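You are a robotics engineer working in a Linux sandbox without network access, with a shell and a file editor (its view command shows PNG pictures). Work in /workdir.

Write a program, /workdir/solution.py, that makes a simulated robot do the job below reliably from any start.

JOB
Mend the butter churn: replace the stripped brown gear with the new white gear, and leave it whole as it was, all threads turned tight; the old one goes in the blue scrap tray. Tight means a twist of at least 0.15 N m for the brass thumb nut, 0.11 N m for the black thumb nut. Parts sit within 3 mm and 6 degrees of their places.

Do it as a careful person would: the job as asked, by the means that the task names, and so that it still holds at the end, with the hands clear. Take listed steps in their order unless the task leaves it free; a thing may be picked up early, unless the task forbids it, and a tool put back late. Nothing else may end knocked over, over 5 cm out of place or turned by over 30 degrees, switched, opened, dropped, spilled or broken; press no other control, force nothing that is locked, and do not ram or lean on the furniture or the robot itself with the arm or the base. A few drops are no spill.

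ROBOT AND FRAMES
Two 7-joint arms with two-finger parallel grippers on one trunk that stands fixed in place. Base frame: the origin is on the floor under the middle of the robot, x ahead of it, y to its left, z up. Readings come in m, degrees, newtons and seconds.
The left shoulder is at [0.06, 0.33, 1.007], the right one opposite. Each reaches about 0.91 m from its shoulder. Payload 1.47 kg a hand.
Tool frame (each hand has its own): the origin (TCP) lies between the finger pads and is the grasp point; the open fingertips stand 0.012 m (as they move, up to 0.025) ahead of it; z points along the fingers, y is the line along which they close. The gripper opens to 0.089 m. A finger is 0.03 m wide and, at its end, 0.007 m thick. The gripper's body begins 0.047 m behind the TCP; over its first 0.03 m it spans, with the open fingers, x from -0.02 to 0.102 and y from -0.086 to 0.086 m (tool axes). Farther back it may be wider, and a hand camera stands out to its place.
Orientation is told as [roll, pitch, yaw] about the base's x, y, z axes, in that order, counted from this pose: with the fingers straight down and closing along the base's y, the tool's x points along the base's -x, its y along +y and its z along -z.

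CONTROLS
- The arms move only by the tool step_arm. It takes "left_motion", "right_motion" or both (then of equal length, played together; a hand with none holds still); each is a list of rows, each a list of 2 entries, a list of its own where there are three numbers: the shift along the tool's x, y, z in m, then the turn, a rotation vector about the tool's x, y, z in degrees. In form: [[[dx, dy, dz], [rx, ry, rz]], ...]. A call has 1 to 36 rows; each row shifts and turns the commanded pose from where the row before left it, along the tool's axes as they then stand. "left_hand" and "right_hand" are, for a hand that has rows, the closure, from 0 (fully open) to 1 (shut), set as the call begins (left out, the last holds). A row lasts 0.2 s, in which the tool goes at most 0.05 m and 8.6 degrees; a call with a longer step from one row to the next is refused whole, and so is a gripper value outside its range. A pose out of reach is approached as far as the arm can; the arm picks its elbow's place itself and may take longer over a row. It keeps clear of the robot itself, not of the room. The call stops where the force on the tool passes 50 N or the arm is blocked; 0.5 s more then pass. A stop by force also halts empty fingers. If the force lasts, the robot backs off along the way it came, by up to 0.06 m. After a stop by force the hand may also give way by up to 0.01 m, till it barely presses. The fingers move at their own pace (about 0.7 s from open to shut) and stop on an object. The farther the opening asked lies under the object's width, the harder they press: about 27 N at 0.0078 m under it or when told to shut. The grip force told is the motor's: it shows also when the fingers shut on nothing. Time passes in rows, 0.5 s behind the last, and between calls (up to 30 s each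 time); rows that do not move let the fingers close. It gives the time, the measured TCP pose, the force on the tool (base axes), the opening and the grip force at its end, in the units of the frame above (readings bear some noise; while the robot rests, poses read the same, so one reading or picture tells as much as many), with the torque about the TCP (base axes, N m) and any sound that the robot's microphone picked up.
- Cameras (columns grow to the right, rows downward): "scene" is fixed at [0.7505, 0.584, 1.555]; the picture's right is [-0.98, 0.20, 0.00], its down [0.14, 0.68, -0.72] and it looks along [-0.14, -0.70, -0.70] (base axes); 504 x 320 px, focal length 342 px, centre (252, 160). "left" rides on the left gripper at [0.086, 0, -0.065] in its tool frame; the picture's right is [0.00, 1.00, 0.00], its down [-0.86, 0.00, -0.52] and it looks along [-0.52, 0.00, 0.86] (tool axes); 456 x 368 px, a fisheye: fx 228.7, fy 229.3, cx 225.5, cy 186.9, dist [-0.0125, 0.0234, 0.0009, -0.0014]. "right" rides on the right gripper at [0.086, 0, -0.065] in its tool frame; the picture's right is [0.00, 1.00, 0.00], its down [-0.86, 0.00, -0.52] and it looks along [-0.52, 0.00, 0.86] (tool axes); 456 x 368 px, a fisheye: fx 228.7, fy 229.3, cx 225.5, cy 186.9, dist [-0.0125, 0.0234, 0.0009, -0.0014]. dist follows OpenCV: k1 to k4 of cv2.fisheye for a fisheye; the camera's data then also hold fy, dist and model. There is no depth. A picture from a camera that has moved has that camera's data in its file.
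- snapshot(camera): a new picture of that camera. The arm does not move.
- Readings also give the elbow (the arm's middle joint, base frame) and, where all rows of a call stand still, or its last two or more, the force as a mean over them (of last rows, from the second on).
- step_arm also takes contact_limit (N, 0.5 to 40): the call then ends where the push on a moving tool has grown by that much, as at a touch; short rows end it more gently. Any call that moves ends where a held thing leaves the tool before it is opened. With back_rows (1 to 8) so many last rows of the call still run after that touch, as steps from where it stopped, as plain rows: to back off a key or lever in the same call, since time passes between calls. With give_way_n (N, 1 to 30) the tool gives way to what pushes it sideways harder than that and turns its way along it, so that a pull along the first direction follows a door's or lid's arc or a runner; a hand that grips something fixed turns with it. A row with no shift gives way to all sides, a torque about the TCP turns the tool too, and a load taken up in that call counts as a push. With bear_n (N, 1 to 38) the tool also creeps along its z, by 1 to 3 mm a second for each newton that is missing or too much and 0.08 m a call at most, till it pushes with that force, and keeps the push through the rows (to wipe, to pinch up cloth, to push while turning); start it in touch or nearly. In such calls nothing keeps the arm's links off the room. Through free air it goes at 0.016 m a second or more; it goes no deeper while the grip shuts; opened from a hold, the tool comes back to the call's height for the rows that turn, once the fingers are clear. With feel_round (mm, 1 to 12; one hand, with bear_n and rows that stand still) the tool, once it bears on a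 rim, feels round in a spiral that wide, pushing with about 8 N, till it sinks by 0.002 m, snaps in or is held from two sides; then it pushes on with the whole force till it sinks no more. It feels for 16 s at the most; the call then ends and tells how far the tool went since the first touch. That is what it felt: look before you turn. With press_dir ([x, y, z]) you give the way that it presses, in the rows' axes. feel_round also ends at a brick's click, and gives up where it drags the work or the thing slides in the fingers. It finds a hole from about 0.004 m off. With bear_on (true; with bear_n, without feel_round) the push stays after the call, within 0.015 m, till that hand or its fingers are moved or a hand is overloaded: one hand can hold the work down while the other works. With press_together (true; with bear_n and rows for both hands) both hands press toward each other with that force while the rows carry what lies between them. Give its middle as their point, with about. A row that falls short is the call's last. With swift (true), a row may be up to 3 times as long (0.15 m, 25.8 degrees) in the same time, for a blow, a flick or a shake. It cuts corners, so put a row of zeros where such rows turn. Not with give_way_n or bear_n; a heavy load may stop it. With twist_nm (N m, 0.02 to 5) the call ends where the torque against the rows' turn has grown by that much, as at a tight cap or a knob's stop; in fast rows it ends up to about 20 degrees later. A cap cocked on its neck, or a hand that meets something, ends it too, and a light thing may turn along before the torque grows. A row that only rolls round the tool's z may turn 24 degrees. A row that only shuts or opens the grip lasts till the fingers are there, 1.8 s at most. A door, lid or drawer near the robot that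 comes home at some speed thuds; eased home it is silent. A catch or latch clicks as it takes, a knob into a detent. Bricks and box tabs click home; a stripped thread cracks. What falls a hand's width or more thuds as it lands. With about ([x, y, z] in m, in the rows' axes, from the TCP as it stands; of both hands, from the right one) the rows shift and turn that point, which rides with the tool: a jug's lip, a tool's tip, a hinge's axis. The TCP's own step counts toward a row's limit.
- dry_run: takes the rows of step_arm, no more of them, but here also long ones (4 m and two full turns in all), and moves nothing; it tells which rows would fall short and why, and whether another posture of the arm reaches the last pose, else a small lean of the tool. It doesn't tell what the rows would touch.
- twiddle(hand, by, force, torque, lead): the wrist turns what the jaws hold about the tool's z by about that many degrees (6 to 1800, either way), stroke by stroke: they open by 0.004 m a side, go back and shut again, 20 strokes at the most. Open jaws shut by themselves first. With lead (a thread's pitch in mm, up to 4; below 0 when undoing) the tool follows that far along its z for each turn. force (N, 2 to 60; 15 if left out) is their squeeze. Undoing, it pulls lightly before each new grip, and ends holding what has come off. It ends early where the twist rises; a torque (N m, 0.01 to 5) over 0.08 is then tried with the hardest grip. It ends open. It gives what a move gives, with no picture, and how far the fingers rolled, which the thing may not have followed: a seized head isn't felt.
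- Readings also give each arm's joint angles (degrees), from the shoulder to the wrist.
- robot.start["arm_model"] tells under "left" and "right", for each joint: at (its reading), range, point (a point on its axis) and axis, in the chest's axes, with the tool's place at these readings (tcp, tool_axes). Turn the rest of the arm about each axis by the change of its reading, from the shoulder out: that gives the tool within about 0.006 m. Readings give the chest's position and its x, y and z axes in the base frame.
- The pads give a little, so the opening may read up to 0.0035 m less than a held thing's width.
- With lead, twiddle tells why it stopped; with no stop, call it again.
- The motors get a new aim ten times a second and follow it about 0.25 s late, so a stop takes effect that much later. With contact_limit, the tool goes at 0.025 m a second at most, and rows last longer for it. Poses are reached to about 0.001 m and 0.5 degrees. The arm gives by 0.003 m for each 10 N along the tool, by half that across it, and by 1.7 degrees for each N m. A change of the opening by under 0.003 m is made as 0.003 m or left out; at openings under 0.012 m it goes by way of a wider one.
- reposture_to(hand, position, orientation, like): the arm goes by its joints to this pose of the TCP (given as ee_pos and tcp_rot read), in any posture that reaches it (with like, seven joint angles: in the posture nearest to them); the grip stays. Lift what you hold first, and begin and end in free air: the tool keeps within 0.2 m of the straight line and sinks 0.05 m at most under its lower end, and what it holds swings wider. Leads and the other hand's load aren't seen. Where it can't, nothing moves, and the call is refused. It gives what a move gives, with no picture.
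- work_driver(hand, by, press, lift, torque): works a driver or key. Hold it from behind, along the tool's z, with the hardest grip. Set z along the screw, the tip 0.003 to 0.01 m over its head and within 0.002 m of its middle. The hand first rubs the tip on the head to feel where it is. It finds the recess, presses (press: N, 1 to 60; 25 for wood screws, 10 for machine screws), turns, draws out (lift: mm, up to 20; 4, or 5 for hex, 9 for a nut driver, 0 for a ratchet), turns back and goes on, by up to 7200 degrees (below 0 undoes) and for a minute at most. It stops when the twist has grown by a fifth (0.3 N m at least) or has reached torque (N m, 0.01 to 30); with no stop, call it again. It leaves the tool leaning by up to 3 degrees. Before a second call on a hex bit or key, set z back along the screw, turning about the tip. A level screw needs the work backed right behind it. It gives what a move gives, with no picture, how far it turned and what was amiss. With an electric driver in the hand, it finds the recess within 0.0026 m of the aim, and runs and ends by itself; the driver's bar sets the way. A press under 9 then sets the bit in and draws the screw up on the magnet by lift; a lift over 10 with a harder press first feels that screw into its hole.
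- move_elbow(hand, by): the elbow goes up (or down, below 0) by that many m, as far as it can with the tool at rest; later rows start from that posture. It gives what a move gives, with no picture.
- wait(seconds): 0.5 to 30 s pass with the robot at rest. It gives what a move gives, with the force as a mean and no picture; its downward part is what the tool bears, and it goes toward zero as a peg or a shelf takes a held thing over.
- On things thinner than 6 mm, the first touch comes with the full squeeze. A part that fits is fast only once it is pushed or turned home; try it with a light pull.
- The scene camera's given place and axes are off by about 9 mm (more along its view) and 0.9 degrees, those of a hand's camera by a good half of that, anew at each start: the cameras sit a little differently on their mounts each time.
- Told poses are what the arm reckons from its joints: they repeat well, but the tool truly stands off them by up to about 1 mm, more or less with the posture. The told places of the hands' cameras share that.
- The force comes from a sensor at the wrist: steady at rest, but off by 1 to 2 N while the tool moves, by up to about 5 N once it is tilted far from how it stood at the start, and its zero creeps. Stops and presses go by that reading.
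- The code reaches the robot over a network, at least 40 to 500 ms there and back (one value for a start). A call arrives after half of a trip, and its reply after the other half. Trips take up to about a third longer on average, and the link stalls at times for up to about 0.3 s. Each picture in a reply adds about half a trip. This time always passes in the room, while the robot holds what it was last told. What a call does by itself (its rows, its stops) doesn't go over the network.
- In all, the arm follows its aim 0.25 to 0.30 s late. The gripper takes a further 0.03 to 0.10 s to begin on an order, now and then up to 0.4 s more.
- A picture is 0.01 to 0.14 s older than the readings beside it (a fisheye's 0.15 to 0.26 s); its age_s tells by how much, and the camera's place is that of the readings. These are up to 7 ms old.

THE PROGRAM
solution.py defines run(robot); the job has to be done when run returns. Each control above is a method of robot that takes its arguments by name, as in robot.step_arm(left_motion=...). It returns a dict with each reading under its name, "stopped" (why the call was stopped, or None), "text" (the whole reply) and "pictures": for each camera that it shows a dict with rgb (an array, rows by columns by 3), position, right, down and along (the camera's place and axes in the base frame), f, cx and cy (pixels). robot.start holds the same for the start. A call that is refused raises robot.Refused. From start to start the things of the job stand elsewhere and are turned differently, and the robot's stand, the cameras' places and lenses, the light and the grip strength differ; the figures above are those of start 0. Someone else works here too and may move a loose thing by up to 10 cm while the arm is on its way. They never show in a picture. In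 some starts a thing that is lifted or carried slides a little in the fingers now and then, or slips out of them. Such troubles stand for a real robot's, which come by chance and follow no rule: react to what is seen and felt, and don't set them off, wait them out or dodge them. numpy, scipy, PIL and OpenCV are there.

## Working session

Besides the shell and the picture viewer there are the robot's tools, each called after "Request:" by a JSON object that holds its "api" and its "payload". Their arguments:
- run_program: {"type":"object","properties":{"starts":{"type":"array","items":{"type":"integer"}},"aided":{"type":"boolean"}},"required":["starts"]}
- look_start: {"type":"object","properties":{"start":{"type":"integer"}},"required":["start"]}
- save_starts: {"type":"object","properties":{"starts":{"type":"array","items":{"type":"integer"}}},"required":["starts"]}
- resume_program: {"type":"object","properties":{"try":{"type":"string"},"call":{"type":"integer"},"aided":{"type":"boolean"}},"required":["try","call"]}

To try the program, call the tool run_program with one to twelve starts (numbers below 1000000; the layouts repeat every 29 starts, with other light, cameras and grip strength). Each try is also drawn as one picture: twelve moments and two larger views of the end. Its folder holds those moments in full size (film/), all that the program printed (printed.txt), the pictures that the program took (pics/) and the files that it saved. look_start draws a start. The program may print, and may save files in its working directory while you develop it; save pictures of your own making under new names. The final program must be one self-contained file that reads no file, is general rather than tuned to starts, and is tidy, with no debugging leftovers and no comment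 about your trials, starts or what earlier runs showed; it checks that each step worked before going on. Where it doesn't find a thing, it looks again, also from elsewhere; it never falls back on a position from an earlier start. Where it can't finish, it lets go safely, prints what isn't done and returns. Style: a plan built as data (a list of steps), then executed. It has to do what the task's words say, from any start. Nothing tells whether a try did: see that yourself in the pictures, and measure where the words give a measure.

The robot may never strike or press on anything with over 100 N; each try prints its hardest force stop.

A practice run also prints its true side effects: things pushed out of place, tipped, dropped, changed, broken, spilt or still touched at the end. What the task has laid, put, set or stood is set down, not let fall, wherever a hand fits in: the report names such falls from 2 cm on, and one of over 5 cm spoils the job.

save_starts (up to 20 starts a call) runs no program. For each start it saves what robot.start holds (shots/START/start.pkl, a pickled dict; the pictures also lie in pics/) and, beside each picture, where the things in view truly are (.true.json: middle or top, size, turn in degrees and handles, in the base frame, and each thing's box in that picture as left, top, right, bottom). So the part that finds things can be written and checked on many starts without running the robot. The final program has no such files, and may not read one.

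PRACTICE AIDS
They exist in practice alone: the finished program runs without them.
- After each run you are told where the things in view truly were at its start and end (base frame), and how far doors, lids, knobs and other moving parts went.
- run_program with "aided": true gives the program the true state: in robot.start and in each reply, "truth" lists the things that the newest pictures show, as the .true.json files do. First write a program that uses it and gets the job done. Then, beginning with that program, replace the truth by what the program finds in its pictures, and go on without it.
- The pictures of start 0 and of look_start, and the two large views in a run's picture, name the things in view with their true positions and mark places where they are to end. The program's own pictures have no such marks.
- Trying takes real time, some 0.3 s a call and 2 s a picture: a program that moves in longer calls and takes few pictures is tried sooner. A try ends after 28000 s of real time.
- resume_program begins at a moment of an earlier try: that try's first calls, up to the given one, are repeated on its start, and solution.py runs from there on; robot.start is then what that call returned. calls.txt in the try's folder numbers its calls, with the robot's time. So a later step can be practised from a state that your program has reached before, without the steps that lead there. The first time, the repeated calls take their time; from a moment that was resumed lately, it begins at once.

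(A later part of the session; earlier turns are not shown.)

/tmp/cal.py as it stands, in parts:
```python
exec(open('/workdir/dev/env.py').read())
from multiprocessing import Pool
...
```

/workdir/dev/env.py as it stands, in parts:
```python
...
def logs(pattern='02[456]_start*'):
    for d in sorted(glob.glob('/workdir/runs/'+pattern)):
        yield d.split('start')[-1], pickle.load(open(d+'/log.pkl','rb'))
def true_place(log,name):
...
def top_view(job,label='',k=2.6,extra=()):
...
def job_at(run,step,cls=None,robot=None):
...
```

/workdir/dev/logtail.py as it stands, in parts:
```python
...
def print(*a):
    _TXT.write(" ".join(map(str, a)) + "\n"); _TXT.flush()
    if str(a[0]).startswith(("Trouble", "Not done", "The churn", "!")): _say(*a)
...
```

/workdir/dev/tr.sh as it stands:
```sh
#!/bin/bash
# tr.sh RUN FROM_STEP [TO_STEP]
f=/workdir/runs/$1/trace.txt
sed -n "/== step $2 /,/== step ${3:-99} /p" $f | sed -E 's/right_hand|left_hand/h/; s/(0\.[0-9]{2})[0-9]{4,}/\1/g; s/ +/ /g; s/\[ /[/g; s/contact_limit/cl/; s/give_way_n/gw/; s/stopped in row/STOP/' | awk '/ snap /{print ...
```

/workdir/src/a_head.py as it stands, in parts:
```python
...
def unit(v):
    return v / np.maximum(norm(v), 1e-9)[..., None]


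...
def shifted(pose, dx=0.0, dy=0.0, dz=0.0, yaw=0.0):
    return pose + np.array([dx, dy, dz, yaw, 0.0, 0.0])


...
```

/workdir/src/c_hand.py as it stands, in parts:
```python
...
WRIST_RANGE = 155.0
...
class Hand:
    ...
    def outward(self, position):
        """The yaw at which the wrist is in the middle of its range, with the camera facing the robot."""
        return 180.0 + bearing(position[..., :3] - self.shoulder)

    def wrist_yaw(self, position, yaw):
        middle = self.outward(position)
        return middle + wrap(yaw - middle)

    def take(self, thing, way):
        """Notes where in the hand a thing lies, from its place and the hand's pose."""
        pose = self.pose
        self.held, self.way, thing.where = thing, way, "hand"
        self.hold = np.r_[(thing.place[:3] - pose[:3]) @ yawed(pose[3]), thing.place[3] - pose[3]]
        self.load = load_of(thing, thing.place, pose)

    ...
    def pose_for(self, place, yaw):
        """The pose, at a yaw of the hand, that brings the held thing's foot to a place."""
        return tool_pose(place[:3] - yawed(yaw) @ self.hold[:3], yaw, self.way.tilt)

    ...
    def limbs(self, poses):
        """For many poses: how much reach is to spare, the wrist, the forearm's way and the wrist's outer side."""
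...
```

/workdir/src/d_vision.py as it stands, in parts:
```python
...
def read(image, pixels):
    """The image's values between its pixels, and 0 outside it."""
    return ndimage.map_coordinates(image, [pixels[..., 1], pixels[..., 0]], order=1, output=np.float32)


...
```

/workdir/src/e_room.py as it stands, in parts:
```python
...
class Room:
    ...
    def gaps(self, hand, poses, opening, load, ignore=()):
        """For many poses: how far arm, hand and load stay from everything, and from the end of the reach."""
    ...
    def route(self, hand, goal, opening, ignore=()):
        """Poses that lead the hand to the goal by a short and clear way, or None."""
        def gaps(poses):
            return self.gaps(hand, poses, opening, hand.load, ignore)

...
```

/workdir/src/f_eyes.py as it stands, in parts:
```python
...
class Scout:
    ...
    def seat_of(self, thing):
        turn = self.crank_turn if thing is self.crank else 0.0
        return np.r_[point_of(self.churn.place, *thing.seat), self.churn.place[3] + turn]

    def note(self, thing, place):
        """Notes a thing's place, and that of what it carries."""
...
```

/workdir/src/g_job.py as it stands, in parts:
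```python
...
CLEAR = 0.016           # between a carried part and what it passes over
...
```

```bash
cd /workdir && sed -n 1,330p src/g_job.py
```

```text
# ---------------------------------------------------------------- handling things on the table

TILTS = (0.0, 8.0, 16.0, 24.0, 31.0, 38.0, 45.0)
RIGHTING = (-15.0, 60.0)        # the tilts at which a fallen part is picked up and set down
CLEAR = 0.016           # between a carried part and what it passes over
ASTRIDE = 0.012         # an opening for touching, which has room for the post
NEEDS = (ROOMY + 0.008, ROOMY, 2 * LEAST_GAP)       # room round a free spot, from the wished to the least


class Handler(Scout):
    """Picks things up and sets them down."""

    def seize(self, hand, thing):
        if "churn" in (thing.name, thing.where):
            hand.comply(6, opening=0.0)
        else:
            hand.grip(0.0)
        if abs(hand.opening - thing.width) > 0.003:
            self.release(hand, thing)
            raise Trouble(f"the {hand.side} hand has missed the {thing.name}")

    def release(self, hand, thing, back=0.03):
        hand.grip(wide_for(thing))
        self.check(hand, hand.move(backed(hand.aim, back)))

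    def come_down(self, hand, thing, pose, distance):
        """Brings the open fingers round a thing."""
        self.go(hand, backed(pose, distance), opening=wide_for(thing), settle=1)
        if hand.move(pose, step=0.005, contact_limit=5, settle=1):
            hand.move(backed(hand.aim, distance))
            raise Trouble(f"something is in the way of the fingers at the {thing.name}")

    def grasp(self, way, thing, need=LEAST_GAP):
        """The pose with which a thing on the table is taken, and the room there."""
        turns = ALL_ROUND if thing.round else self.turns_for(thing) if way == self.upright else np.array([0.0, 180.0])
        return self.room.grasp(way, thing, thing.place, need, turns + (0.0 if thing.round else thing.place[3]))

    def turns_for(self, thing):
        """The hand's yaws against a thing's own with which the wrist can have it on the churn."""
        seat = self.seat_of(thing)
        return np.array([turn for turn in (0.0, 180.0)
                         if abs(wrap(seat[3] + turn - self.right.outward(seat))) <= WRIST_RANGE + 8])

    def pick(self, way, thing):
        hand = way.hand
        if not hand.calibrated:
            self.calibrate(hand, self.tray)
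        pose, _ = self.grasp(way, thing)
        self.locate(hand, thing, None if pose is None else pose[3], 0.16)
        pose, _ = self.grasp(way, thing)
        if pose is None:
            raise Trouble(f"the {hand.side} hand can't get at the {thing.name}")
        self.come_down(hand, thing, pose, min(thing.height, 0.04) + 0.015)
        self.seize(hand, thing)
        if thing.pitch and not way.tilt:
            self.centre(hand, thing)
        hand.take(thing, way)
        hand.hold[1] = 0.0
        self.check(hand, hand.move(shifted(hand.aim, dz=0.025), step=0.0125))

    def centre(self, hand, nut):
        """Centres a nut between the fingers by a second grip across the first, where there is room to turn."""
        for turn in (90, -90, 60, -60):
            poses = sampled([hand.aim, shifted(hand.aim, yaw=turn)], 1.0, 5.0)
            at_elbow = hand.elbow_room(hand.reading("joint angles"), poses, self.room.wall)
            if min(self.room.access(hand, poses, nut).min(), at_elbow) > 2 * LEAST_GAP:
                hand.grip(nut.width + 0.012)
                hand.roll(poses[-1, 3])
                self.seize(hand, nut)
                nut.place[:2] = hand.pose[:2]
                return

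    def hover_over(self, hand, place, need=LEAST_GAP):
        """The pose that has the held thing a little over a place, if there is room and a way there."""
        pose, _ = self.room.grasp(hand.way, hand.held, place, need)
        if pose is None:
            return None
        pose = shifted(hand.pose_for(place, pose[3]), dz=hand.held.slack + CLEAR)
        return pose if self.room.route(hand, pose, hand.opening) else None

    def put(self, hand, place, where="table"):
        """Sets the held thing down by touch."""
        thing, pose = hand.held, self.hover_over(hand, place)
        if pose is None:
            raise Trouble(f"the {hand.side} hand can't get to the {where}")
        self.go(hand, pose)
        touched = hand.feel(-thing.slack - CLEAR - 0.008, 3, step=0.004)
        self.check(hand)
        rests = touched and hand.held_place[2] < place[2] + thing.slack + 0.002
        if not rests or (where == "tray" and not self.in_place(hand, self.tray)):
            hand.move(shifted(pose, dz=0.01))
            raise Trouble(f"the {thing.name} doesn't come to rest where it should")
        hand.give_up(where)
        thing.place[2] = place[2]
        self.release(hand, thing, min(thing.height, 0.04) + 0.015)

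    def free_spots(self, thing, near, *ways):
        """Spots where all these grips have room for a thing, and that room; roomy ones first."""
        for need, spot in product(NEEDS, self.room.spots(thing, near, ways)):
            if all(self.room.grasp(way, thing, spot, need)[1] for way in ways):
                yield spot, need

    def lay_aside(self, hand, near, *ways):
        """Sets what the hand holds on a free spot, from where its own grip and these others can take it again."""
        for spot, need in self.free_spots(hand.held, near, hand.way, *ways):
            if self.hover_over(hand, spot, need) is not None:
                return self.put(hand, spot)
        raise Trouble(f"there is no room for the {hand.held.name}")

    def ways(self, thing, place=None, need=LEAST_GAP):
        """The grips that can take a thing where it is, or else have it at a place, each with its merit."""
        merits, backs = {}, (0.0, 0.012) if thing.tall else (0.0,)
        for hand, tilt, back in product((self.right, self.left), TILTS, backs):
            way = Grip(hand, tilt, back)
            _, room = self.grasp(way, thing, need) if place is None else self.room.grasp(way, thing, place, need)
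            if room:
                merits[way] = 1000 * room - 0.3 * tilt - 600 * back - 4 * (not hand.calibrated)
        return merits

    def relay(self, thing, firsts, lasts):
        """The best of the shortest chains of grips from the first ones to the last, each sharing a spot with the next."""
        def meet(a, b):
            if (a, b) not in known:
                known[a, b] = any(self.free_spots(thing, thing.place, a, b))
            return known[a, b]

        known, bridges = {}, [[]] + [[Grip(self.right, tilt)] for tilt in TILTS[3::2]]
        ends = sorted(product(firsts, lasts), key=lambda ends: -firsts[ends[0]] - lasts[ends[1]])
        chains = [[a] for a, b in ends if a == b] + [[a, *bridge, b] for bridge in bridges for a, b in ends[:6]]
        for chain in chains:
            if all(map(meet, chain, chain[1:])):
                return chain
        raise Trouble(f"the {thing.name} can't be brought where it has to go")

    def hand_on(self, thing, chain, near):
        """Passes a thing along a chain of grips, by way of the table, till it stands ready for the last one."""
        for way, following in zip(chain, chain[1:]):
            if thing.where != "hand":
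                self.pick(way, thing)
            self.lay_aside(way.hand, near, following)

    def drag(self, thing):
        """Slides a flat thing that no grip can take as little as will do, with the fingertips pressed on its top."""
        start, top = thing.place, point_of(thing.place, z=thing.face[1])
        for length, way in product((0.035, 0.06, 0.09, 0.13), heading(ALL_ROUND[::2])[:, :2]):
            thing.place = start + [*length * way, 0.0, 0.0]
            helps = self.room.read(self.room.inland, thing.place[None])[0] > 0.04 and self.ways(thing, need=ROOMY)
            thing.place = start
            for tilt, hand, turn in product(TILTS, (self.right, self.left), (0.0, 90.0, -90.0)) if helps else ():
                pose = tool_pose(top + 0.03 * UP, hand.outward(top) + turn, tilt)
                track = sampled([pose, shifted(pose, *length * way)], 0.008, 5.0)
                if self.room.gaps(hand, track, ASTRIDE, load_of(thing, start, pose), [thing]).min() > 0:
                    return self.press_and_slide(hand, thing, pose, length * way)
        raise Trouble(f"the {thing.name} lies out of reach")

    def press_and_slide(self, hand, thing, pose, shift):
        hand.grip(ASTRIDE)
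        self.go(hand, shifted(pose, dz=0.015), settle=1)
        if not hand.feel(-0.03, 3):
            raise Trouble(f"the {thing.name} isn't felt")
        start = shifted(hand.aim, dz=-0.002)
        self.check(hand, hand.move(start, shifted(start, *shift), shifted(start, *shift, dz=0.02), step=0.006))
        thing.place[:2] += shift
        self.locate(hand, thing, height=0.16)

    def tip_back(self, thing, place):
        """Takes a part that lies with its top toward the place's yaw, and sets it down tipped back by the wrist.

        A part that the hands can't take that way round is only brought nearer.  Tells where it is then.
        """
        size = min(max(thing.radius, 0.7 * thing.height), 0.035)
        fallen = Thing(thing.name, (cylinder(2 * size, 0.0, 0.03),), (), True, grip_z=0.028, slack=0.03, place=place)
        hands, across = (self.right, self.left), place[3] + np.array([180.0, 168.0, 192.0])
        plans = [(Grip(hand, tilt), across, 0.035, RIGHTING[1]) for tilt in (RIGHTING[0], 0.0) for hand in hands]
        plans += [(Grip(hand, tilt), ALL_ROUND, min(2 * size, 0.06), tilt)
                  for tilt in (*TILTS, RIGHTING[1] - 5) for hand in hands]
        for way, yaws, fallen.width, last_tilt in plans:
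            hand, (pose, _) = way.hand, self.room.grasp(way, fallen, place, LEAST_GAP, yaws)
            if pose is not None:
                break
        else:
            raise Trouble(f"the {thing.name} lies out of reach")
        self.come_down(hand, fallen, pose, 0.05)
        if hand.grip(0.0) < 0.008:
            raise Trouble(f"the {hand.side} hand has missed the {thing.name}")
        fallen.width = hand.opening
        hand.take(fallen, Grip(hand, last_tilt))
        self.check(hand, hand.move(shifted(hand.aim, dz=0.04), step=0.0125))
        self.lay_aside(hand, place, *([self.upright] if hand is self.right else []))
        return fallen.place


# ---------------------------------------------------------------- the job

CHURN_MOVES = sorted(product((0.0, -0.04), (0.0, -0.05, 0.05), (0.0,), (0.0, -30.0, 30.0, -55.0, 55.0)),
                     key=lambda move: norm(move[:2]) + abs(move[3]) / 800)
THREAD_TURNS = 6.0      # from a nut's first catch to its seat
STROKE_RATE = 9.5       # degrees a row; slow enough for the hand to give way, so that the churn stands still


class Job(Handler):
    """The steps of the repair.  Each can be begun again after trouble, from the state that the things are in."""

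    def __init__(self, robot):
        super().__init__(robot)
        self.churn_home, self.crank_home = None, 0.0

    def get_ready(self):
        for hand in (self.left, self.right):
            hand.straighten()

    def take_measure(self):
        """Calibrates the right camera on the churn, and feels the churn's height."""
        views = self.calibrate(self.right, self.churn, free=(0, 1, 2, 3))
        place = self.churn.place + [0, 0, self.feel_top(self.things["black nut"], 0.02), 0]
        self.room.table_z = place[2]
        self.note(self.churn, fit(views, self.marks(self.churn), place, seen=[self.churn.place] * len(views))[0])
        self.read_table()
        self.read_crank()
        self.crank_home = self.crank_turn

    def feel_top(self, thing, doubt=0.012):
        """Touches a part on the churn with the fingertips, astride its post; tells how far it is above its seat."""
        hand = self.right
        top = point_of(self.seat_of(thing), *thing.face) + tips_ahead(ASTRIDE) * UP
        pose = tool_pose(top + doubt * UP, hand.wrist_yaw(top, hand.aim[3]))
        self.go(hand, pose, ignore=[thing], settle=1)
        hand.grip(ASTRIDE)
        touched = hand.feel(-2 * doubt, 2.5, step=0.0015)
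        above = hand.pose[2] - top[2]
        hand.move(pose)
        if not touched:
            raise Trouble(f"the {thing.name} isn't felt")
        return above

    def read_crank(self):
        """Notes which way the crank points on the churn, from a view in which it lies across."""
        middle = self.right.outward(self.churn.place)
        view = self.locate(self.right, self.churn, middle + wrap(self.crank.place[3] + 90 - middle, 180.0))
        seat, marks = self.seat_of(self.crank), self.crank.marks
        cells = grid(seat - 0.1, seat + 0.1, 0.002, seat[2])
        _, place = search([view], marks, cells, np.arange(0.0, 360.0, 5.0), norm(cells - seat[:3]) < 0.002)
        place, _ = fit([view], marks, np.r_[seat[:3], place[3]], free=(3,))
        self.crank_turn = wrap(place[3] - self.churn.place[3])
        self.note(self.churn, self.churn.place)

    def seat_pose(self, thing, yaw, above=0.0):
        position = point_of(self.seat_of(thing), z=thing.grip_z + above)
        return tool_pose(position, self.right.wrist_yaw(position, yaw))

    # ------------------------------------------------------------ taking apart

    def remove(self, name):
        thing = self.things[name]
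        if thing.where == "churn":
            self.take_off(thing)
        for hand in (self.right, self.left):
            if hand.held is thing:
                self.lay_aside(hand, self.churn.place + [-0.03, -0.17, 0.0, 0.0])

    def scrap(self, name):
        """Takes a gear off the churn and stands it in the tray, by way of the table where the tray is far."""
        gear = self.things[name]
        if gear.where == "tray":
            return
        holder = self.left if self.left.held else self.right
        if gear.where == "hand":
            self.locate(holder, self.tray, height=0.22)
        firsts = {"churn": {self.upright: 0}, "hand": {holder.way: 0}}.get(gear.where) or self.ways(gear)
        chain = self.relay(gear, firsts, self.ways(gear, self.tray_floor()))
        hand = chain[-1].hand
        if gear.where == "churn":
            if len(chain) == 1:
                self.locate(hand, self.tray, height=0.22)
            self.take_off(gear)
        self.hand_on(gear, chain, self.tray.place)
        if gear.where == "table":
            if hand.calibrated:
                self.locate(hand, self.tray, height=0.22)
            self.pick(chain[-1], gear)
        self.put(hand, self.tray_floor(), "tray")

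    def tray_floor(self):
        return self.tray.place + [0.0, 0.0, TRAY_FLOOR, 0.0]

    def take_off(self, thing):
        hand = self.right
        if thing is self.crank:
            self.read_crank()
        else:
            self.locate(hand, self.churn)
        seat = self.seat_of(thing)
        above = 0.0
        if thing.pitch:
            hand.set_elbow([self.seat_pose(thing, hand.outward(seat) + WRIST_RANGE)], self.room.wall)
            above = max(self.feel_top(thing), 0.0)
        yaw = hand.outward(seat) - 65.0 * bool(thing.pitch) if thing.round else seat[3] + self.turns_for(thing)[0]
        self.come_down(hand, thing, self.seat_pose(thing, yaw, above), min(thing.height, 0.035) + 0.004)
        self.seize(hand, thing)
        if thing.pitch:
            self.unscrew(thing, above / thing.pitch)
        thing.place[2] = hand.pose[2] - thing.grip_z
        hand.take(thing, self.upright)
        start = hand.aim
        stuck = hand.feel(seat[2] + thing.lift + CLEAR - thing.place[2], 8, step=0.005)
        self.check(hand)
        if stuck:
            hand.move(start, step=0.005, contact_limit=8)
            hand.give_up("churn")
            self.release(hand, thing)
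            raise Trouble(f"the {thing.name} doesn't come off")

    # ------------------------------------------------------------ threads

    def follow(self, nut):
        """Corrects a nut's place along the line on which the fingers have centred on it."""
        pose = self.right.pose
        line = heading(pose[3] + 90.0)
        nut.place[:3] += line * dot(pose[:3] - nut.place[:3], line)

    def regrip(self, nut, yaw, turns):
        """Takes a new hold of a nut that is so many turns from its seat; tells the wrist's twist without it."""
        hand = self.right
        self.follow(nut)
        nut.place[2] = self.seat_of(nut)[2] + max(turns, 0.0) * nut.pitch
        hand.grip(nut.width + 0.012)
        hand.aim = hand.pose
        hand.move(np.r_[hand.aim[:2], nut.place[2] + nut.grip_z + 0.001, hand.aim[3:]])
        hand.roll(yaw)
        hand.move(tool_pose(point_of(nut.place, z=nut.grip_z + 0.001), yaw), settle=2)
```

```bash
cd /workdir && sed -n 330,600p src/g_job.py; cat src/h_run.py; cat dev/logtail.py
```

```text
        hand.move(tool_pose(point_of(nut.place, z=nut.grip_z + 0.001), yaw), settle=2)
        idle = hand.reading("ft_torque")[2]
        self.seize(hand, nut)
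        self.follow(nut)
        return idle

    def on_thread(self):
        """Tugs lightly at the nut in the hand."""
        hand, start = self.right, self.right.aim
        fast = hand.feel(0.01, 3.5, step=0.0007)
        if fast:
            hand.move(start)
        return fast

    def unscrew(self, nut, turns):
        hand = self.right
        middle = hand.outward(hand.aim)
        while turns < 2 * THREAD_TURNS:
            self.regrip(nut, middle - WRIST_RANGE, turns)
            hand.roll(middle + WRIST_RANGE, STROKE_RATE, 3, give_way_n=1)
            turns += WRIST_RANGE / 180
            if turns > THREAD_TURNS - 1.5 and not self.on_thread():
                return
        self.release(hand, nut)
        raise Trouble(f"the {nut.name} doesn't come off its thread")

    def start_thread(self, nut):
        """Turns the held nut under a light push till its thread has caught."""
        hand = self.right
        middle, start = hand.outward(hand.aim), hand.aim
        for _ in range(3):
            cocked = hand.roll(middle - WRIST_RANGE, STROKE_RATE, 3, give_way_n=1, bear_n=4, twist_nm=0.08)
            self.check(hand)
            if not cocked and self.on_thread():
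                return
            hand.roll(middle + WRIST_RANGE, STROKE_RATE, 3, give_way_n=1)
        hand.feel(start[2] + 0.012 - hand.aim[2], 8)
        raise Trouble(f"the {nut.name} doesn't catch its thread")

    def screw_down(self, nut):
        hand, turns = self.right, THREAD_TURNS - WRIST_RANGE / 180
        middle = hand.outward(hand.aim)
        while turns > -4:
            self.regrip(nut, middle + WRIST_RANGE, turns)
            seated = hand.roll(middle - WRIST_RANGE, STROKE_RATE, 3, give_way_n=1, twist_nm=0.08)
            turns -= WRIST_RANGE / 180
            if seated and self.tighten(nut, self.regrip(nut, middle + 60, turns)):
                return
        self.release(hand, nut)
        raise Trouble(f"the {nut.name} doesn't get tight")

    def tighten(self, nut, idle):
        """Turns on in small steps till the wrist reads well over the twist asked for; tells whether it got there.

        The hand bears down, so that the churn neither slides nor rocks, as long as the fingertips stay clear of it.
        """
        hand, twists, lowest = self.right, [0.0, 0.0], self.right.aim[2] - 0.0025
        while len(twists) < 15 and min(twists[-2:]) < nut.tight + 0.045 and hand.aim[2] > lowest:
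            hand.roll(hand.aim[3] - 4, rate=2, settle=2, give_way_n=3, bear_n=4)
            twists.append(hand.reading("ft_torque")[2] - idle)
        hand.comply(4)
        print("twists", np.array(twists))
        return sorted(twists)[-2] >= nut.tight + 0.025

    # ------------------------------------------------------------ putting together

    def install(self, name):
        thing, hand = self.things[name], self.right
        self.remove(name)
        if thing is self.crank:
            self.square_gear()
        if self.cover.where != "churn":
            self.make_way(thing)
        if not thing.tall and not self.grasp(self.upright, thing, 2 * LEAST_GAP)[1] and not self.ways(thing):
            self.drag(thing)
        if not self.grasp(self.upright, thing, 2 * LEAST_GAP)[1]:
            self.hand_on(thing, self.relay(thing, self.ways(thing), {self.upright: 0}), thing.place)
        seat = self.seat_of(thing)
        self.locate(hand, self.churn, hand.outward(seat) + 45.0 * bool(thing.pitch) if thing.round
                    else seat[3] + self.turns_for(thing)[0])
        self.pick(self.upright, thing)
        self.insert(thing)
        if thing.pitch:
            self.start_thread(thing)
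            hand.give_up("churn")
            self.screw_down(thing)
        else:
            hand.comply(8, bear_n=6)
            hand.give_up("churn")
        self.note(self.churn, self.churn.place + np.r_[thing.place[:2] - self.seat_of(thing)[:2], 0.0, 0.0])
        self.release(hand, thing, min(thing.height, 0.025) + 0.014)
        above = self.feel_top(thing)
        print("above", name, round(above * 1000, 1))
        if above > 0.002:
            raise Trouble(f"the {thing.name} isn't down on its seat")

    def insert(self, thing):
        """Lowers the held thing into its seat.  Where it stands on the post, the likeliest other place is tried.

        After a near miss the hole's lead-in nudges the hand toward the right place.
        """
        hand, seat = self.right, self.seat_of(thing)
        yaw = hand.outward(seat) + WRIST_RANGE * bool(thing.pitch) if thing.round else seat[3] - hand.hold[3]
        home = hand.pose_for(seat, hand.wrist_yaw(seat, yaw))
        self.go(hand, shifted(home, dz=thing.lift + CLEAR), settle=2)
        force, play, nudge = (3, 0.0006, 0.9) if thing.pitch else (9, 0.001, 0.5)
        offsets = grid([-0.005] * 2, [0.0051] * 2, 0.0001)[..., :2]
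        belief = prior = bell(norm(offsets), 0.0014)
        top = thing.lift
        for _ in range(12):
            tried, idle = hand.pose[:2] - home[:2], hand.reading("force")[:2]
            touched = hand.feel(home[2] - 0.011 - hand.aim[2], force, step=0.002 if thing.pitch else 0.004)
            self.check(hand)
            height = hand.pose[2] - home[2]
            if not touched or height < -0.004:
                break
            if height < (top - 0.0025 if thing.pitch else thing.slack):
                return
            if height > top + 0.002:        # it has slid in the fingers: it may have been in the hole before
                top, belief = height, prior
            miss = norm(offsets - tried)
            lead_in = nudge * unit(offsets - tried) * ramp(miss, 0.0021, 0.0015)[..., None]
            agreement = bell(norm(hand.reading("force")[:2] - idle - lead_in), 0.35)
            belief = belief * (0.05 + ramp(miss, 0.7 * play, 1.4 * play)) * (0.1 + agreement)
            chance = ndimage.gaussian_filter(belief, 0.6 * play / 0.0001)
            offset = offsets[np.unravel_index(np.argmax(chance), chance.shape)]
            self.check(hand, hand.move(shifted(home, *tried, dz=top + 0.005), step=0.01))
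            self.check(hand, hand.move(shifted(home, *offset, dz=top + 0.005), settle=2))
        hand.feel(home[2] + top + CLEAR - hand.aim[2], 8, step=0.005)
        raise Trouble(f"the {thing.name} doesn't go on")

    def square_gear(self):
        """Turns the gear's square so that its flats lie as the crank's will."""
        hand, gear = self.right, self.things["white gear"]
        self.locate(hand, self.churn)
        self.crank_turn = self.crank_home
        seat = self.seat_of(gear)
        yaw = hand.outward(seat) + wrap(self.seat_of(self.crank)[3] - hand.outward(seat), 90.0)
        pose = tool_pose(point_of(seat, z=SQUARE.bottom + 0.002 + tips_ahead(SQUARE.width)), yaw)
        self.come_down(hand, gear, pose, 0.03)
        if hand.grip(0.0) > SQUARE.width + 0.0015:
            hand.grip(0.032)
            hand.roll(yaw + 40)
            hand.grip(0.0)
            hand.roll(yaw, rate=10)
        flat = abs(hand.opening - SQUARE.width) < 0.0015
        self.release(hand, gear)
        if not flat:
            raise Trouble("the fingers don't find the flats of the gear")

    def point_crank(self):
        """Turns the crank back by its hub if it no longer points as it did."""
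        hand, crank = self.right, self.crank
        for _ in range(3):
            self.read_crank()
            off = wrap(self.crank_turn - self.crank_home)
            print("! crank", round(off, 1))
            if abs(off) < 4:
                return
            self.come_down(hand, crank, self.seat_pose(crank, crank.place[3] + self.turns_for(crank)[0]), 0.04)
            self.seize(hand, crank)
            hand.roll(hand.aim[3] - off, STROKE_RATE, 3, give_way_n=1, twist_nm=0.1)
            self.release(hand, crank, 0.04)
        raise Trouble("the crank doesn't point as it did")

    # ------------------------------------------------------------ moving the churn

    def make_way(self, thing):
        """Moves the open churn as little as will do, if it keeps the hands from a thing."""
        churn, start = self.churn, self.churn.place
        if self.grasp(self.upright, thing, 2 * LEAST_GAP)[1] or self.ways(thing, need=ROOMY):
            return
        for place in start + CHURN_MOVES[1:]:
            churn.place = place
            helps = self.churn_fits() and self.ways(thing, need=ROOMY)
            churn.place = start
            if helps:
                self.churn_home = start if self.churn_home is None else self.churn_home
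                return self.shift_churn(place)

    def churn_fits(self):
        """Whether the churn stands free on the table where it is noted, with its post in reach."""
        points = placed(self.churn.shell(0.01), self.churn.place)
        others = [thing for thing in self.room.standing([self.churn]) if thing.where != "churn"]
        over_post = self.seat_pose(self.things["black nut"], 180.0, 0.025)
        return (self.room.read(self.room.inland, points).min() > 0.01
                and all(other.distance(points).min() > MARGIN for other in others)
                and self.right.limbs(over_post[None])[0][0] > 0)

    def shift_churn(self, place):
        """Lifts the open churn by its housing, just clear of the table, and stands it at a place close by."""
        hand, churn = self.right, self.churn
        self.locate(hand, churn)
        move = np.r_[place[:3] - churn.place[:3], wrap(place[3] - churn.place[3])]
        yaw = hand.outward(place) + wrap(place[3] - move[3] / 2 - hand.outward(place), 180.0) - move[3] / 2
        self.come_down(hand, churn, tool_pose(point_of(churn.place, z=churn.grip_z), yaw), 0.05)
        self.seize(hand, churn)
        start, end = hand.aim, shifted(hand.aim, *move)
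        stopped = hand.move(shifted(start, dz=0.009), shifted(end, dz=0.009), end, step=0.003, turn=3.0)
        self.note(churn, churn.place + (hand.aim - start)[:4] * [1, 1, 0, 1])
        self.release(hand, churn, 0.05)
        self.check(hand, stopped)

    def restore_churn(self):
        if self.churn_home is not None:
            self.shift_churn(self.churn_home)

    # ------------------------------------------------------------ after trouble, and at the end

    def recover(self):
        """Looks for what has slipped out of a hand, and at the parts that it may have hit."""
        for thing in self.things.values():
            if thing.where == "lost":
                self.let_go()
                self.retrieve(thing)
                for other in self.room.standing([thing, self.churn]):
                    if thing.where == other.where == "table" and norm(other.place[:2] - thing.place[:2]) < 0.12:
                        self.locate(self.hand_near(other), other, height=0.16)

    def retrieve(self, thing):
        """Takes a part that has dropped back onto its seat; one that has fallen further is stood on its foot."""
        if norm(thing.place[:2] - self.seat_of(thing)[:2]) < 0.006:
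            thing.where = "churn"
            self.note(self.churn, self.churn.place)
            with suppress(Trouble):
                return self.take_off(thing)
        thing.where, thing.place[2], top = "lost", self.room.table_z, 0.0
        for _ in range(6):
            lie, place = self.lie_of(thing)
            in_tray = self.tray.distance(place[:3] + TRAY_FLOOR * UP) < 0 and thing.name == "brown gear"
            if lie is None or in_tray:
                thing.where = "tray" if in_tray else "table"
                return
            if thing.pitch:     # both ends look alike, so it is tipped on the way that it was tipped before
                place[3] = top + wrap(place[3] - top, 180.0) * (lie.tip < 180)
            thing.place = self.tip_back(thing, place)
            top = thing.place[3]
        raise Trouble(f"the {thing.name} can't be stood up")

    def empty_hands(self):
        for hand in (self.left, self.right):
            if hand.held:
                self.lay_aside(hand, hand.aim)

    def let_go(self):
        """Lowers what a hand still holds till it rests on something, and opens the fingers."""
        for hand in (self.left, self.right):
            if hand.held:
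                hand.feel(self.room.table_z - 0.01 - hand.held_place[2], 3, step=0.005)
                hand.give_up("table")
            if hand.reading("grip_force") > 5:
                hand.grip(hand.opening + 0.02)
                hand.feel(0.03, 5, step=0.005)

    def clear_hands(self):
        for hand in (self.left, self.right):
            self.go(hand, hand.rest)
PLAN = [
    ("straighten the arms", Job.get_ready),
    ("survey the table", Job.survey),
    ("measure the churn", Job.take_measure),
    ("take off the black nut", Job.remove, "black nut"),
    ("take off the crank", Job.remove, "crank"),
    ("take off the brass nut", Job.remove, "brass nut"),
    ("take off the cover", Job.remove, "cover"),
    ("put the brown gear in the tray", Job.scrap, "brown gear"),
    ("fit the white gear", Job.install, "white gear"),
    ("stand the churn where it stood", Job.restore_churn),
    ("fit the cover", Job.install, "cover"),
    ("screw on the brass nut", Job.install, "brass nut"),
    ("fit the crank", Job.install, "crank"),
    ("screw on the black nut", Job.install, "black nut"),
    ("point the crank as it was", Job.point_crank),
    ("take the hands away", Job.clear_hands)]
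WIND_UP = [
    ("set down what is held", Job.empty_hands),
    ("let go", Job.let_go),
    ("take the hands away", Job.clear_hands)]
ATTEMPTS = 6


def attempt(job, title, step, *arguments):
    """Tells whether a step went through."""
    try:
        step(job, *arguments)
        return True
    except Exception as trouble:
        print(f"Trouble at '{title}': {trouble}")
        return False


def run(robot):
    job = Job(robot)
    for number, entry in enumerate(PLAN):
        if not any(attempt(job, entry[0], Job.recover) and attempt(job, *entry) for _ in range(ATTEMPTS)):
            for closing in WIND_UP:
                attempt(job, *closing)
            print("Not done:", "; ".join(title for title, *_ in PLAN[number:]))
            return
    print("The churn is mended.")
# ---- development only: logging
import pickle, sys, time, traceback, builtins, copy
_LOG, _TXT = [], open("trace.txt", "w")
_say = builtins.print
def print(*a):
    _TXT.write(" ".join(map(str, a)) + "\n"); _TXT.flush()
    if str(a[0]).startswith(("Trouble", "Not done", "The churn", "!")): _say(*a)
np.set_printoptions(precision=4, suppress=True, linewidth=220)
_NAMES = {"white gear": "new white gear", "brown gear": "stripped brown gear", "cover": "gear cover", "crank": "churn crank", "brass nut": "brass thumb nut", "black nut": "black thumb nut", "tray": "blue scrap tray", "churn": "butter churn"}
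_JOB = []
class _Spy:
    def __init__(self, robot): self._r, self.start, self.Refused, self.n, self.t = robot, robot.start, robot.Refused, _N0, 0
    def __getattr__(self, name):
        def call(**k):
            r = getattr(self._r, name)(**k); self.n += 1
            side = k.get("hand") or ("left" if "left_motion" in k else "right")
            who = [f.name for f in traceback.extract_stack()[:-1] if f.filename.endswith("solution.py") and not f.name.startswith(("_", "<", "run", "play"))]
            if "time" in r:
                self.t = r["time"]; g = lambda n: np.array(r.get(f"{side}_{n}", []))
                opts = {a: b for a, b in k.items() if "motion" not in a and a not in ("like", "position", "orientation")}
                rows = len(k.get(side + "_motion", []))
                extra = [l for l in r["text"].split("\n") if "sound" in l or "heard" in l]
                print(f"#{self.n} t{self.t:.0f} {side[0]} {'>'.join(who[-3:])} {rows}r {opts} p{g('ee_pos')} r{g('tcp_rot')} F{g('force')} T{g('ft_torque')} w{g('gripper_width')} j3 {g('joint angles')[2]}", (r["stopped"] or "")[:70], *extra)
            else:
                job = _JOB[0]; hand = getattr(job, k["camera"])
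                _LOG.append(dict(n=self.n, who=who, side=hand.side, pic=r["pictures"][hand.side], truth=r.get("truth") or [], pose=hand.pose, opening=hand.opening, mount=hand.mount.copy(), held=hand.held and hand.held.name, hold=copy.copy(hand.hold), free=free_view(hand), table_z=job.room.table_z,
                                 things={n: (t.where, copy.copy(t.place)) for n, t in job.things.items()}))
                print(f"#{self.n} snap {len(_LOG) - 1} {'>'.join(who[-4:])}", *[f"[{t['name'].split()[-2][:5]}{t['name'].split()[-1][:1]} {t['centre']} {t.get('yaw', 0):.0f} {t.get('tilt')}]".replace(", ", " ") for t in _LOG[-1]["truth"] if "centre" in t and t['name'] in _NAMES.values()])
            return r
        return call
_note = Scout.note
def _noting(self, thing, place):
    if place is not thing.place: print("   note", thing.name, place)
    return _note(self, thing, place)
Scout.note = _noting
_search, _fit = search, fit
def search(*a, **k):
    r = _search(*a, **k); print("   search", round(float(r[0]), 2), r[1]); return r
def fit(*a, **k):
    r = _fit(*a, **k); print("   fit", round(r[1], 2), r[0], a[0][0].mount if (k.get("seen") or len(a) > 5) else ""); return r
_init = Scout.__init__
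def _initing(self, robot): _JOB.append(self); _init(self, robot)
Scout.__init__ = _initing
_run = run
def run(robot):
    spy = _Spy(robot)
    try:
        _run(spy)
    finally:
        job = _JOB[0]
        pickle.dump(dict(log=_LOG, start={k: v for k, v in robot.start.items() if k != "pictures"}), open("log.pkl", "wb"))
# checkpoints at the start of each step
_CKPT = {}
def _state(job):
    def hand(h): return {k: (v.name if isinstance(v, Thing) else None if isinstance(v, Grip) else copy.deepcopy(v)) for k, v in vars(h).items() if k not in ("robot", "reply")} | {"reply": {k: v for k, v in h.reply.items() if k not in ("pictures", "truth", "arm_model")}}
    simple = lambda o: {k: copy.deepcopy(v) for k, v in vars(o).items() if isinstance(v, (int, float, bool, np.ndarray, np.floating, type(None)))}
    return dict(job=simple(job), room=simple(job.room), things={n: {"where": t.where, **simple(t)} for n, t in job.things.items()}, left=hand(job.left), right=hand(job.right))
def _wrapped(i, step):
    def _f(job, *a):
        _CKPT.setdefault(i, (job.robot.n, _state(job))); pickle.dump(_CKPT, open("ckpt.pkl", "wb"))
        print(f"== step {i} {step.__name__} {a}")
        return getattr(Job, step.__name__)(job, *a)
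    return _f
PLAN = [(t, _wrapped(i, s), *a) for i, (t, s, *a) in enumerate(PLAN)]
_N0 = 0
def attempt(job, title, step, *arguments):
    try:
        step(job, *arguments)
        return True
    except Exception as trouble:
        print(f"Trouble at '{title}': {trouble}")
        if not isinstance(trouble, Trouble): print("! " + traceback.format_exc()[-700:])
        return False
```

```bash
cd /workdir && python3 - <<'E'
s=open('dev/env.py').read()
s=s.replace("        yield d.split('start')[-1], pickle.load(open(d+'/log.pkl','rb'))","        if os.path.exists(d+'/log.pkl'): yield d.split('start')[-1], pickle.load(open(d+'/log.pkl','rb'))")
open('dev/env.py','w').write(s)
E
nproc; time python3 /tmp/cal.py
```

```text
2
77
mean [-1.81 -2.92  0.91  0.81  5.96 -2.86  0.91  0.81  5.95 -2.92  0.91  0.81  5.95  8.89]
std  [6.17 5.38 0.01 0.34 3.06 5.53 0.01 0.34 3.09 5.54 0.01 0.34 3.12 4.46]
min  [-18.84 -17.67   0.89   0.11   1.72 -17.58   0.89   0.13   1.74 -17.97   0.89   0.13   1.74   1.28]
max  [13.09  8.53  0.94  1.54 15.74  7.69  0.94  1.57 15.98  7.63  0.94  1.64 16.03 20.65]
[array([ 5.93, -1.2 ,  0.93,  0.97,  4.18, -1.26,  0.93,  0.97,  4.22, -1.39,  0.93,  0.99,  4.32, 17.5 ])]
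[[1.   0.83 0.89 0.9 ]
 [0.83 1.   0.96 0.95]
 [0.89 0.96 1.   1.  ]
 [0.9  0.95 1.   1.  ]]
real	0m49.922s
user	1m20.923s
sys	0m5.920s
```

```bash
cd /workdir && grep -h -E "^   fit .*\[.*\] \[" runs/04[0-9]_start*/trace.txt runs/05*_start*/trace.txt | awk '{print $2}' | sort -n | uniq -c; grep -n -i "trouble\|== step 13" runs/052_start157/trace.txt | head -20; W=220 bash dev/tr.sh 052_start157 13 | head -60
```

```text
      1 0.63
      1 0.73
      1 0.75
     14 0.89
      4 0.9
      8 0.91
      8 0.92
      2 0.93
      5 0.94
      2 0.97
      2 0.99
     13 1.0
547:== step 13 install ('black nut',)
569:Trouble at 'screw on the black nut': the right hand has no clear way
570:== step 13 install ('black nut',)
601:Trouble at 'screw on the black nut': the right hand has no clear way
602:== step 13 install ('black nut',)
629:Trouble at 'screw on the black nut': the right hand has no clear way
630:== step 13 install ('black nut',)
657:Trouble at 'screw on the black nut': the right hand has no clear way
658:== step 13 install ('black nut',)
685:Trouble at 'screw on the black nut': the right hand has no clear way
686:== step 13 install ('black nut',)
713:Trouble at 'screw on the black nut': the right hand has no clear way
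== step 13 install ('black nut',)
 elbow 0.135
#367 t917 r locate>go>move 9r {} p[0.6414 -0.3991 1.0421] r[0.1 0.1 -139.9] F[-0.4 -0.6 0.3] T[0.1 -0.07 0.01] w0.0124 j3 9.5 
#368 snap 29 attempt>install>locate>snap [buttec [0.697 -0.318 0.855] -98 0] [whiteg [0.688 -0.382 0.93] -7 1] [gearc [0.692 -0.357 0.917] -97 0] [churnc [0.685 -0.413 0.963] -97 3] [thumbn [0.697 -0.319 0.929] -80 0] [t
 search 0.84 [0.6947 -0.3518 0.7406 263.4279]
 fit 0.93 [0.6945 -0.3518 0.7406 263.5508] 
 note churn [0.6945 -0.3518 0.7406 263.5508]
 elbow 0.049
#369 t921 r locate>go>move 13r {} p[0.5884 -0.5091 0.8434] r[0.1 -0.1 160. ] F[-0.8 -0.5 0. ] T[0.09 -0.11 0.01] w0.0124 j3 -2.0 
#370 snap 30 install>pick>locate>snap [buttec [0.697 -0.318 0.855] -98 0] [whiteg [0.688 -0.382 0.93] -7 1] [gearc [0.692 -0.357 0.917] -97 0] [churnc [0.685 -0.413 0.963] -97 3] [thumbn [0.697 -0.319 0.929] -80 0] [thum
 search 0.96 [0.6704 -0.5363 0.7406 0. ]
 fit 0.69 [0.6711 -0.5355 0.7406 0. ] 
 note black nut [0.6711 -0.5355 0.7406 0. ]
 elbow 0.023
#371 t924 r come_down>go>move 6r {'h': 0.42} p[0.6706 -0.536 0.7996] r[0.1 -0.1 160. ] F[-0.5 -0.5 0.6] T[0.08 -0.07 0. ] w0.0517 j3 -1.8 
#372 t927 r pick>come_down>move 8r {'cl': 5} p[0.671 -0.5355 0.7682] r[0.1 -0.1 160. ] F[-0.1 -0.6 0.6] T[0.09 -0.01 0. ] w0.0517 j3 -1.8 
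#373 t928 r pick>seize>grip 1r {'h': 1.0} p[0.671 -0.5355 0.7683] r[0.1 -0.1 160. ] F[0.1 -0.6 0.6] T[0.11 0.01 0.01] w0.0248 j3 -1.8 
#374 t929 r pick>centre>grip 1r {'h': 0.58} p[0.671 -0.5355 0.7683] r[0.1 -0.1 160. ] F[0. -0.7 0.7] T[0.11 -0.01 0. ] w0.0367 j3 -1.8 
#375 t931 r pick>centre>roll 4r {} p[0.6717 -0.5359 0.7693] r[0.2 0.1 -110. ] F[0.5 -1.2 0.5] T[0.17 0.04 0.01] w0.0367 j3 15.4 
#376 t933 r centre>seize>grip 1r {'h': 1.0} p[0.6707 -0.5356 0.7689] r[0.2 0.1 -110.1] F[-0.4 -0.7 0.6] T[0.12 -0.05 0. ] w0.0244 j3 15.4 
#377 t934 r install>pick>move 3r {} p[0.6709 -0.5358 0.7935] r[0.2 0.2 -110.1] F[-0.4 -0.7 0.1] T[0.12 -0.04 0. ] w0.0244 j3 15.8 
#378 t936 r go>feel>move 4r {'cl': 5} p[0.6707 -0.5357 0.8082] r[0.2 0.1 -110.1] F[-0.7 -0.5 0.6] T[0.09 -0.09 0. ] w0.0244 j3 16.1 
Trouble at 'screw on the black nut': the right hand has no clear way
== step 13 install ('black nut',)
 elbow 0.009
 rooms [0.048 0.0394 0.0309 0.0227 0.0148 0.0074 0.0004 -0.0059 -0.0113] [-30.2 44.9 16.1 80.1 -13.4 56.7 -81.2]
#379 t938 r go>set_elbow>reposture 0r {'hand': 'right'} p[0.6714 -0.5356 0.8087] r[-0.1 -0.1 -110.1] F[-0.8 -0.7 0.3] T[0.11 -0.1 0. ] w0.0244 j3 2.6 
#380 t939 r go>set_elbow>reposture 0r {'hand': 'right'} p[0.6711 -0.5352 0.8087] r[-0.1 -0.1 -110. ] F[-0.8 -0.2 0.1] T[0.06 -0.11 -0.01] w0.0244 j3 -10.6 
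 elbow now 0.03 [-10.9 44.5 -10.6 79.7 8.7 56.8 -93.3]
#381 t943 r put>go>move 14r {} p[0.67 -0.5345 0.7975] r[0.1 0. 159.9] F[-0.3 -0.7 0.4] T[0.12 -0.03 0.01] w0.0244 j3 -25.5 
#382 t945 r put>feel>move 10r {'cl': 3} p[0.6701 -0.5352 0.769 ] r[0.1 0. 160. ] F[-0.5 -0.8 0.9] T[0.09 -0.07 0. ] w0.0244 j3 -26.0 STOP 10 (right hand): the force on the tool changed by as mu
#383 t946 r put>release>grip 1r {'h': 0.42} p[0.6701 -0.5351 0.769 ] r[0.1 0. 160. ] F[-0.5 -0.6 0.7] T[0.1 -0.08 -0.01] w0.0508 j3 -26.0 
#384 t948 r put>release>move 1r {} p[0.6701 -0.535 0.7999] r[0.1 0.1 160. ] F[-0.3 -0.7 0.5] T[0.1 -0.04 0. ] w0.0508 j3 -26.7 
 elbow 0.045
#385 t952 r locate>go>move 15r {} p[0.6437 -0.4007 1.042 ] r[0. 0.2 -139.6] F[-0.6 -0.3 0.2] T[0.06 -0.08 -0.01] w0.0508 j3 -20.6 
#386 snap 31 attempt>install>locate>snap [buttec [0.697 -0.318 0.855] -98 0] [whiteg [0.688 -0.382 0.93] -7 1] [gearc [0.692 -0.357 0.917] -97 0] [churnc [0.685 -0.413 0.963] -97 3] [thumbn [0.697 -0.319 0.929] -80 0] [t
 search 0.83 [0.6945 -0.3518 0.7406 263.5508]
 fit 0.94 [0.6944 -0.3517 0.7406 263.5207] 
 note churn [0.6944 -0.3517 0.7406 263.5207]
 elbow 0.064
#387 t956 r locate>go>move 13r {} p[0.5878 -0.5078 0.8429] r[0.1 0.1 160.1] F[-0.5 -0.4 0.4] T[0.07 -0.08 0. ] w0.0508 j3 -30.5 
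#388 snap 32 install>pick>locate>snap [buttec [0.697 -0.318 0.855] -98 0] [whiteg [0.688 -0.382 0.93] -7 1] [gearc [0.692 -0.357 0.917] -97 0] [churnc [0.685 -0.413 0.963] -97 3] [thumbn [0.697 -0.319 0.929] -80 0] [thum
 search 0.97 [0.6701 -0.5352 0.7406 0. ]
 fit 0.69 [0.6709 -0.5348 0.7406 0. ] 
 note black nut [0.6709 -0.5348 0.7406 0. ]
 elbow 0.044
#389 t958 r come_down>go>move 6r {'h': 0.42} p[0.6702 -0.5346 0.7994] r[0.1 0.1 160.1] F[-0.6 -0.8 0.8] T[0.12 -0.08 0.01] w0.0508 j3 -25.4 
#390 t961 r pick>come_down>move 8r {'cl': 5} p[0.6705 -0.5348 0.7689] r[0.1 0.1 160.1] F[-0.6 -0.6 0.3] T[0.09 -0.08 0.01] w0.0508 j3 -24.3 
#391 t962 r pick>seize>grip 1r {'h': 1.0} p[0.6705 -0.535 0.7691] r[0.1 0.1 160.1] F[-0.6 -0.6 0.4] T[0.11 -0.08 0. ] w0.0244 j3 -24.3 
#392 t963 r pick>centre>grip 1r {'h': 0.58} p[0.6705 -0.535 0.7691] r[0.1 0.1 160.1] F[-0.6 -0.7 0.5] T[0.12 -0.08 -0.01] w0.0367 j3 -24.3 
#393 t965 r pick>centre>roll 4r {} p[0.6709 -0.5352 0.7698] r[-0.1 -0.1 -109.9] F[-0.4 -0.3 0.7] T[0.07 -0.05 -0.02] w0.0367 j3 -7.8 
#394 t966 r centre>seize>grip 1r {'h': 1.0} p[0.6712 -0.5354 0.7696] r[-0.1 -0.1 -110.2] F[-0.2 -0.5 0.6] T[0.08 -0.02 -0.01] w0.0248 j3 -7.9 
#395 t968 r install>pick>move 3r {} p[0.6709 -0.5352 0.7945] r[-0.1 -0.1 -110.2] F[-0.6 -0.6 0.1] T[0.09 -0.09 0. ] w0.0248 j3 -8.0 
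#396 t970 r go>feel>move 4r {'cl': 5} p[0.6711 -0.535 0.8095] r[-0.1 -0.1 -110.2] F[-0.2 -0.6 0.2] T[0.08 -0.02 -0.01] w0.0248 j3 -8.0 
Trouble at 'screw on the black nut': the right hand has no clear way
== step 13 install ('black nut',)
 elbow 0.028
#397 t973 r put>go>move 14r {} p[0.6705 -0.5352 0.7981] r[-0.1 0. 160. ] F[-0.6 -0.6 0.4] T[0.09 -0.08 0. ] w0.0248 j3 -24.7 
#398 t976 r put>feel>move 10r {'cl': 3} p[0.6699 -0.5351 0.7695] r[-0.1 0. 160.1] F[-0.8 -0.9 0.8] T[0.11 -0.08 -0.01] w0.0248 j3 -23.6 STOP 10 (right hand): the force on the tool changed by as mu
#399 t978 r put>release>grip 1r {'h': 0.42} p[0.67 -0.5351 0.7695] r[-0.1 0. 160.1] F[-0.6 -0.8 0.3] T[0.12 -0.09 -0.01] w0.0508 j3 -23.6 
```

```bash
cd /workdir && cat > /tmp/d157.py <<'E'
exec(open('/workdir/dev/env.py').read())
job,L=job_at('052_start157',13)
h=job.right; nut=job.things['black nut']
job.note(job.churn,np.array([0.6945,-0.3518,0.7406,263.5508]))
nut.place=np.array([0.6709,-0.5358,0.7406,0.])
h.reply=dict(h.reply); h.reply['right_ee_pos']=[0.6709,-0.5358,0.7689]; h.reply['right_tcp_rot']=[0,0,-110.1]
h.aim=np.array([0.6709,-0.5358,0.7689,249.9,0,0]); h.take(nut,job.upright); h.aim[2]=0.7935
seat=job.seat_of(nut); yaw=h.outward(seat)+WRIST_RANGE
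home=h.pose_for(seat,h.wrist_yaw(seat,yaw)); goal=shifted(home,dz=nut.lift+CLEAR)
print(h.aim,goal,h.outward(h.aim),h.outward(goal),h.shoulder, job.room.wall)
print(job.room.gaps(h,np.array([h.aim,goal]),0.0244,h.load), h.limbs(np.array([h.aim,goal]))[0])
for z in np.arange(0.79,1.15,0.03):
    P=np.array([np.r_[h.aim[:2]+pull*unit(h.shoulder[:2]-h.aim[:2]),z,h.aim[3:]] for pull in (0,0.04,0.09,0.16)])
    Q=np.array([np.r_[goal[:2]+pull*unit(h.shoulder[:2]-goal[:2]),z,goal[3:]] for pull in (0,0.04,0.09,0.16)])
    print(round(z,2),job.room.gaps(h,P,0.0244,h.load),job.room.gaps(h,Q,0.0244,h.load))
print(job.room.route(h,goal,0.0244))
cv2.imwrite('/tmp/m.png',top_view(job))
E
python3 /tmp/d157.py
```

```text
[  0.6709  -0.5358   0.7935 249.9      0.       0.    ] [  0.691   -0.3831   1.0149 330.1796   0.       0.    ] 161.37109573944502 175.1796445511132 [ 0.0601 -0.3299  1.0071] -0.6599999999999997
[0.0111 0.0176] [0.0793 0.0364]
0.79 [0.0111 0.0027 0.0051 0.05  ] [-0.0648 -0.0472 -0.012   0.0407]
0.82 [0.0086 0.0002 0.0106 0.05  ] [-0.0525 -0.0436 -0.0065  0.05  ]
0.85 [-0.0036 -0.0042  0.0204  0.05  ] [-0.0505 -0.0398  0.0032  0.05  ]
0.88 [-0.0165 -0.0129  0.0306  0.05  ] [-0.031  -0.0249  0.0102  0.05  ]
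0.91 [-0.0165 -0.0129  0.0363  0.05  ] [-0.0131 -0.0095  0.0173  0.05  ]
0.94 [0.0059 0.0071 0.0433 0.05  ] [-0.0075 -0.0075  0.0337  0.05  ]
0.97 [0.0209 0.0337 0.0497 0.05  ] [-0.0065  0.0053  0.0482  0.05  ]
1.0 [0.0209 0.0337 0.0497 0.05  ] [0.0086 0.0157 0.05   0.05  ]
1.03 [0.0209 0.0337 0.0497 0.05  ] [0.0315 0.0391 0.05   0.05  ]
1.06 [0.0185 0.0337 0.0497 0.05  ] [0.0488 0.05   0.05   0.05  ]
1.09 [-0.0251  0.0337  0.0497  0.05  ] [0.0046 0.05   0.05   0.05  ]
1.12 [-0.0718  0.0286  0.0497  0.05  ] [-0.0428  0.05    0.05    0.05  ]
None
```

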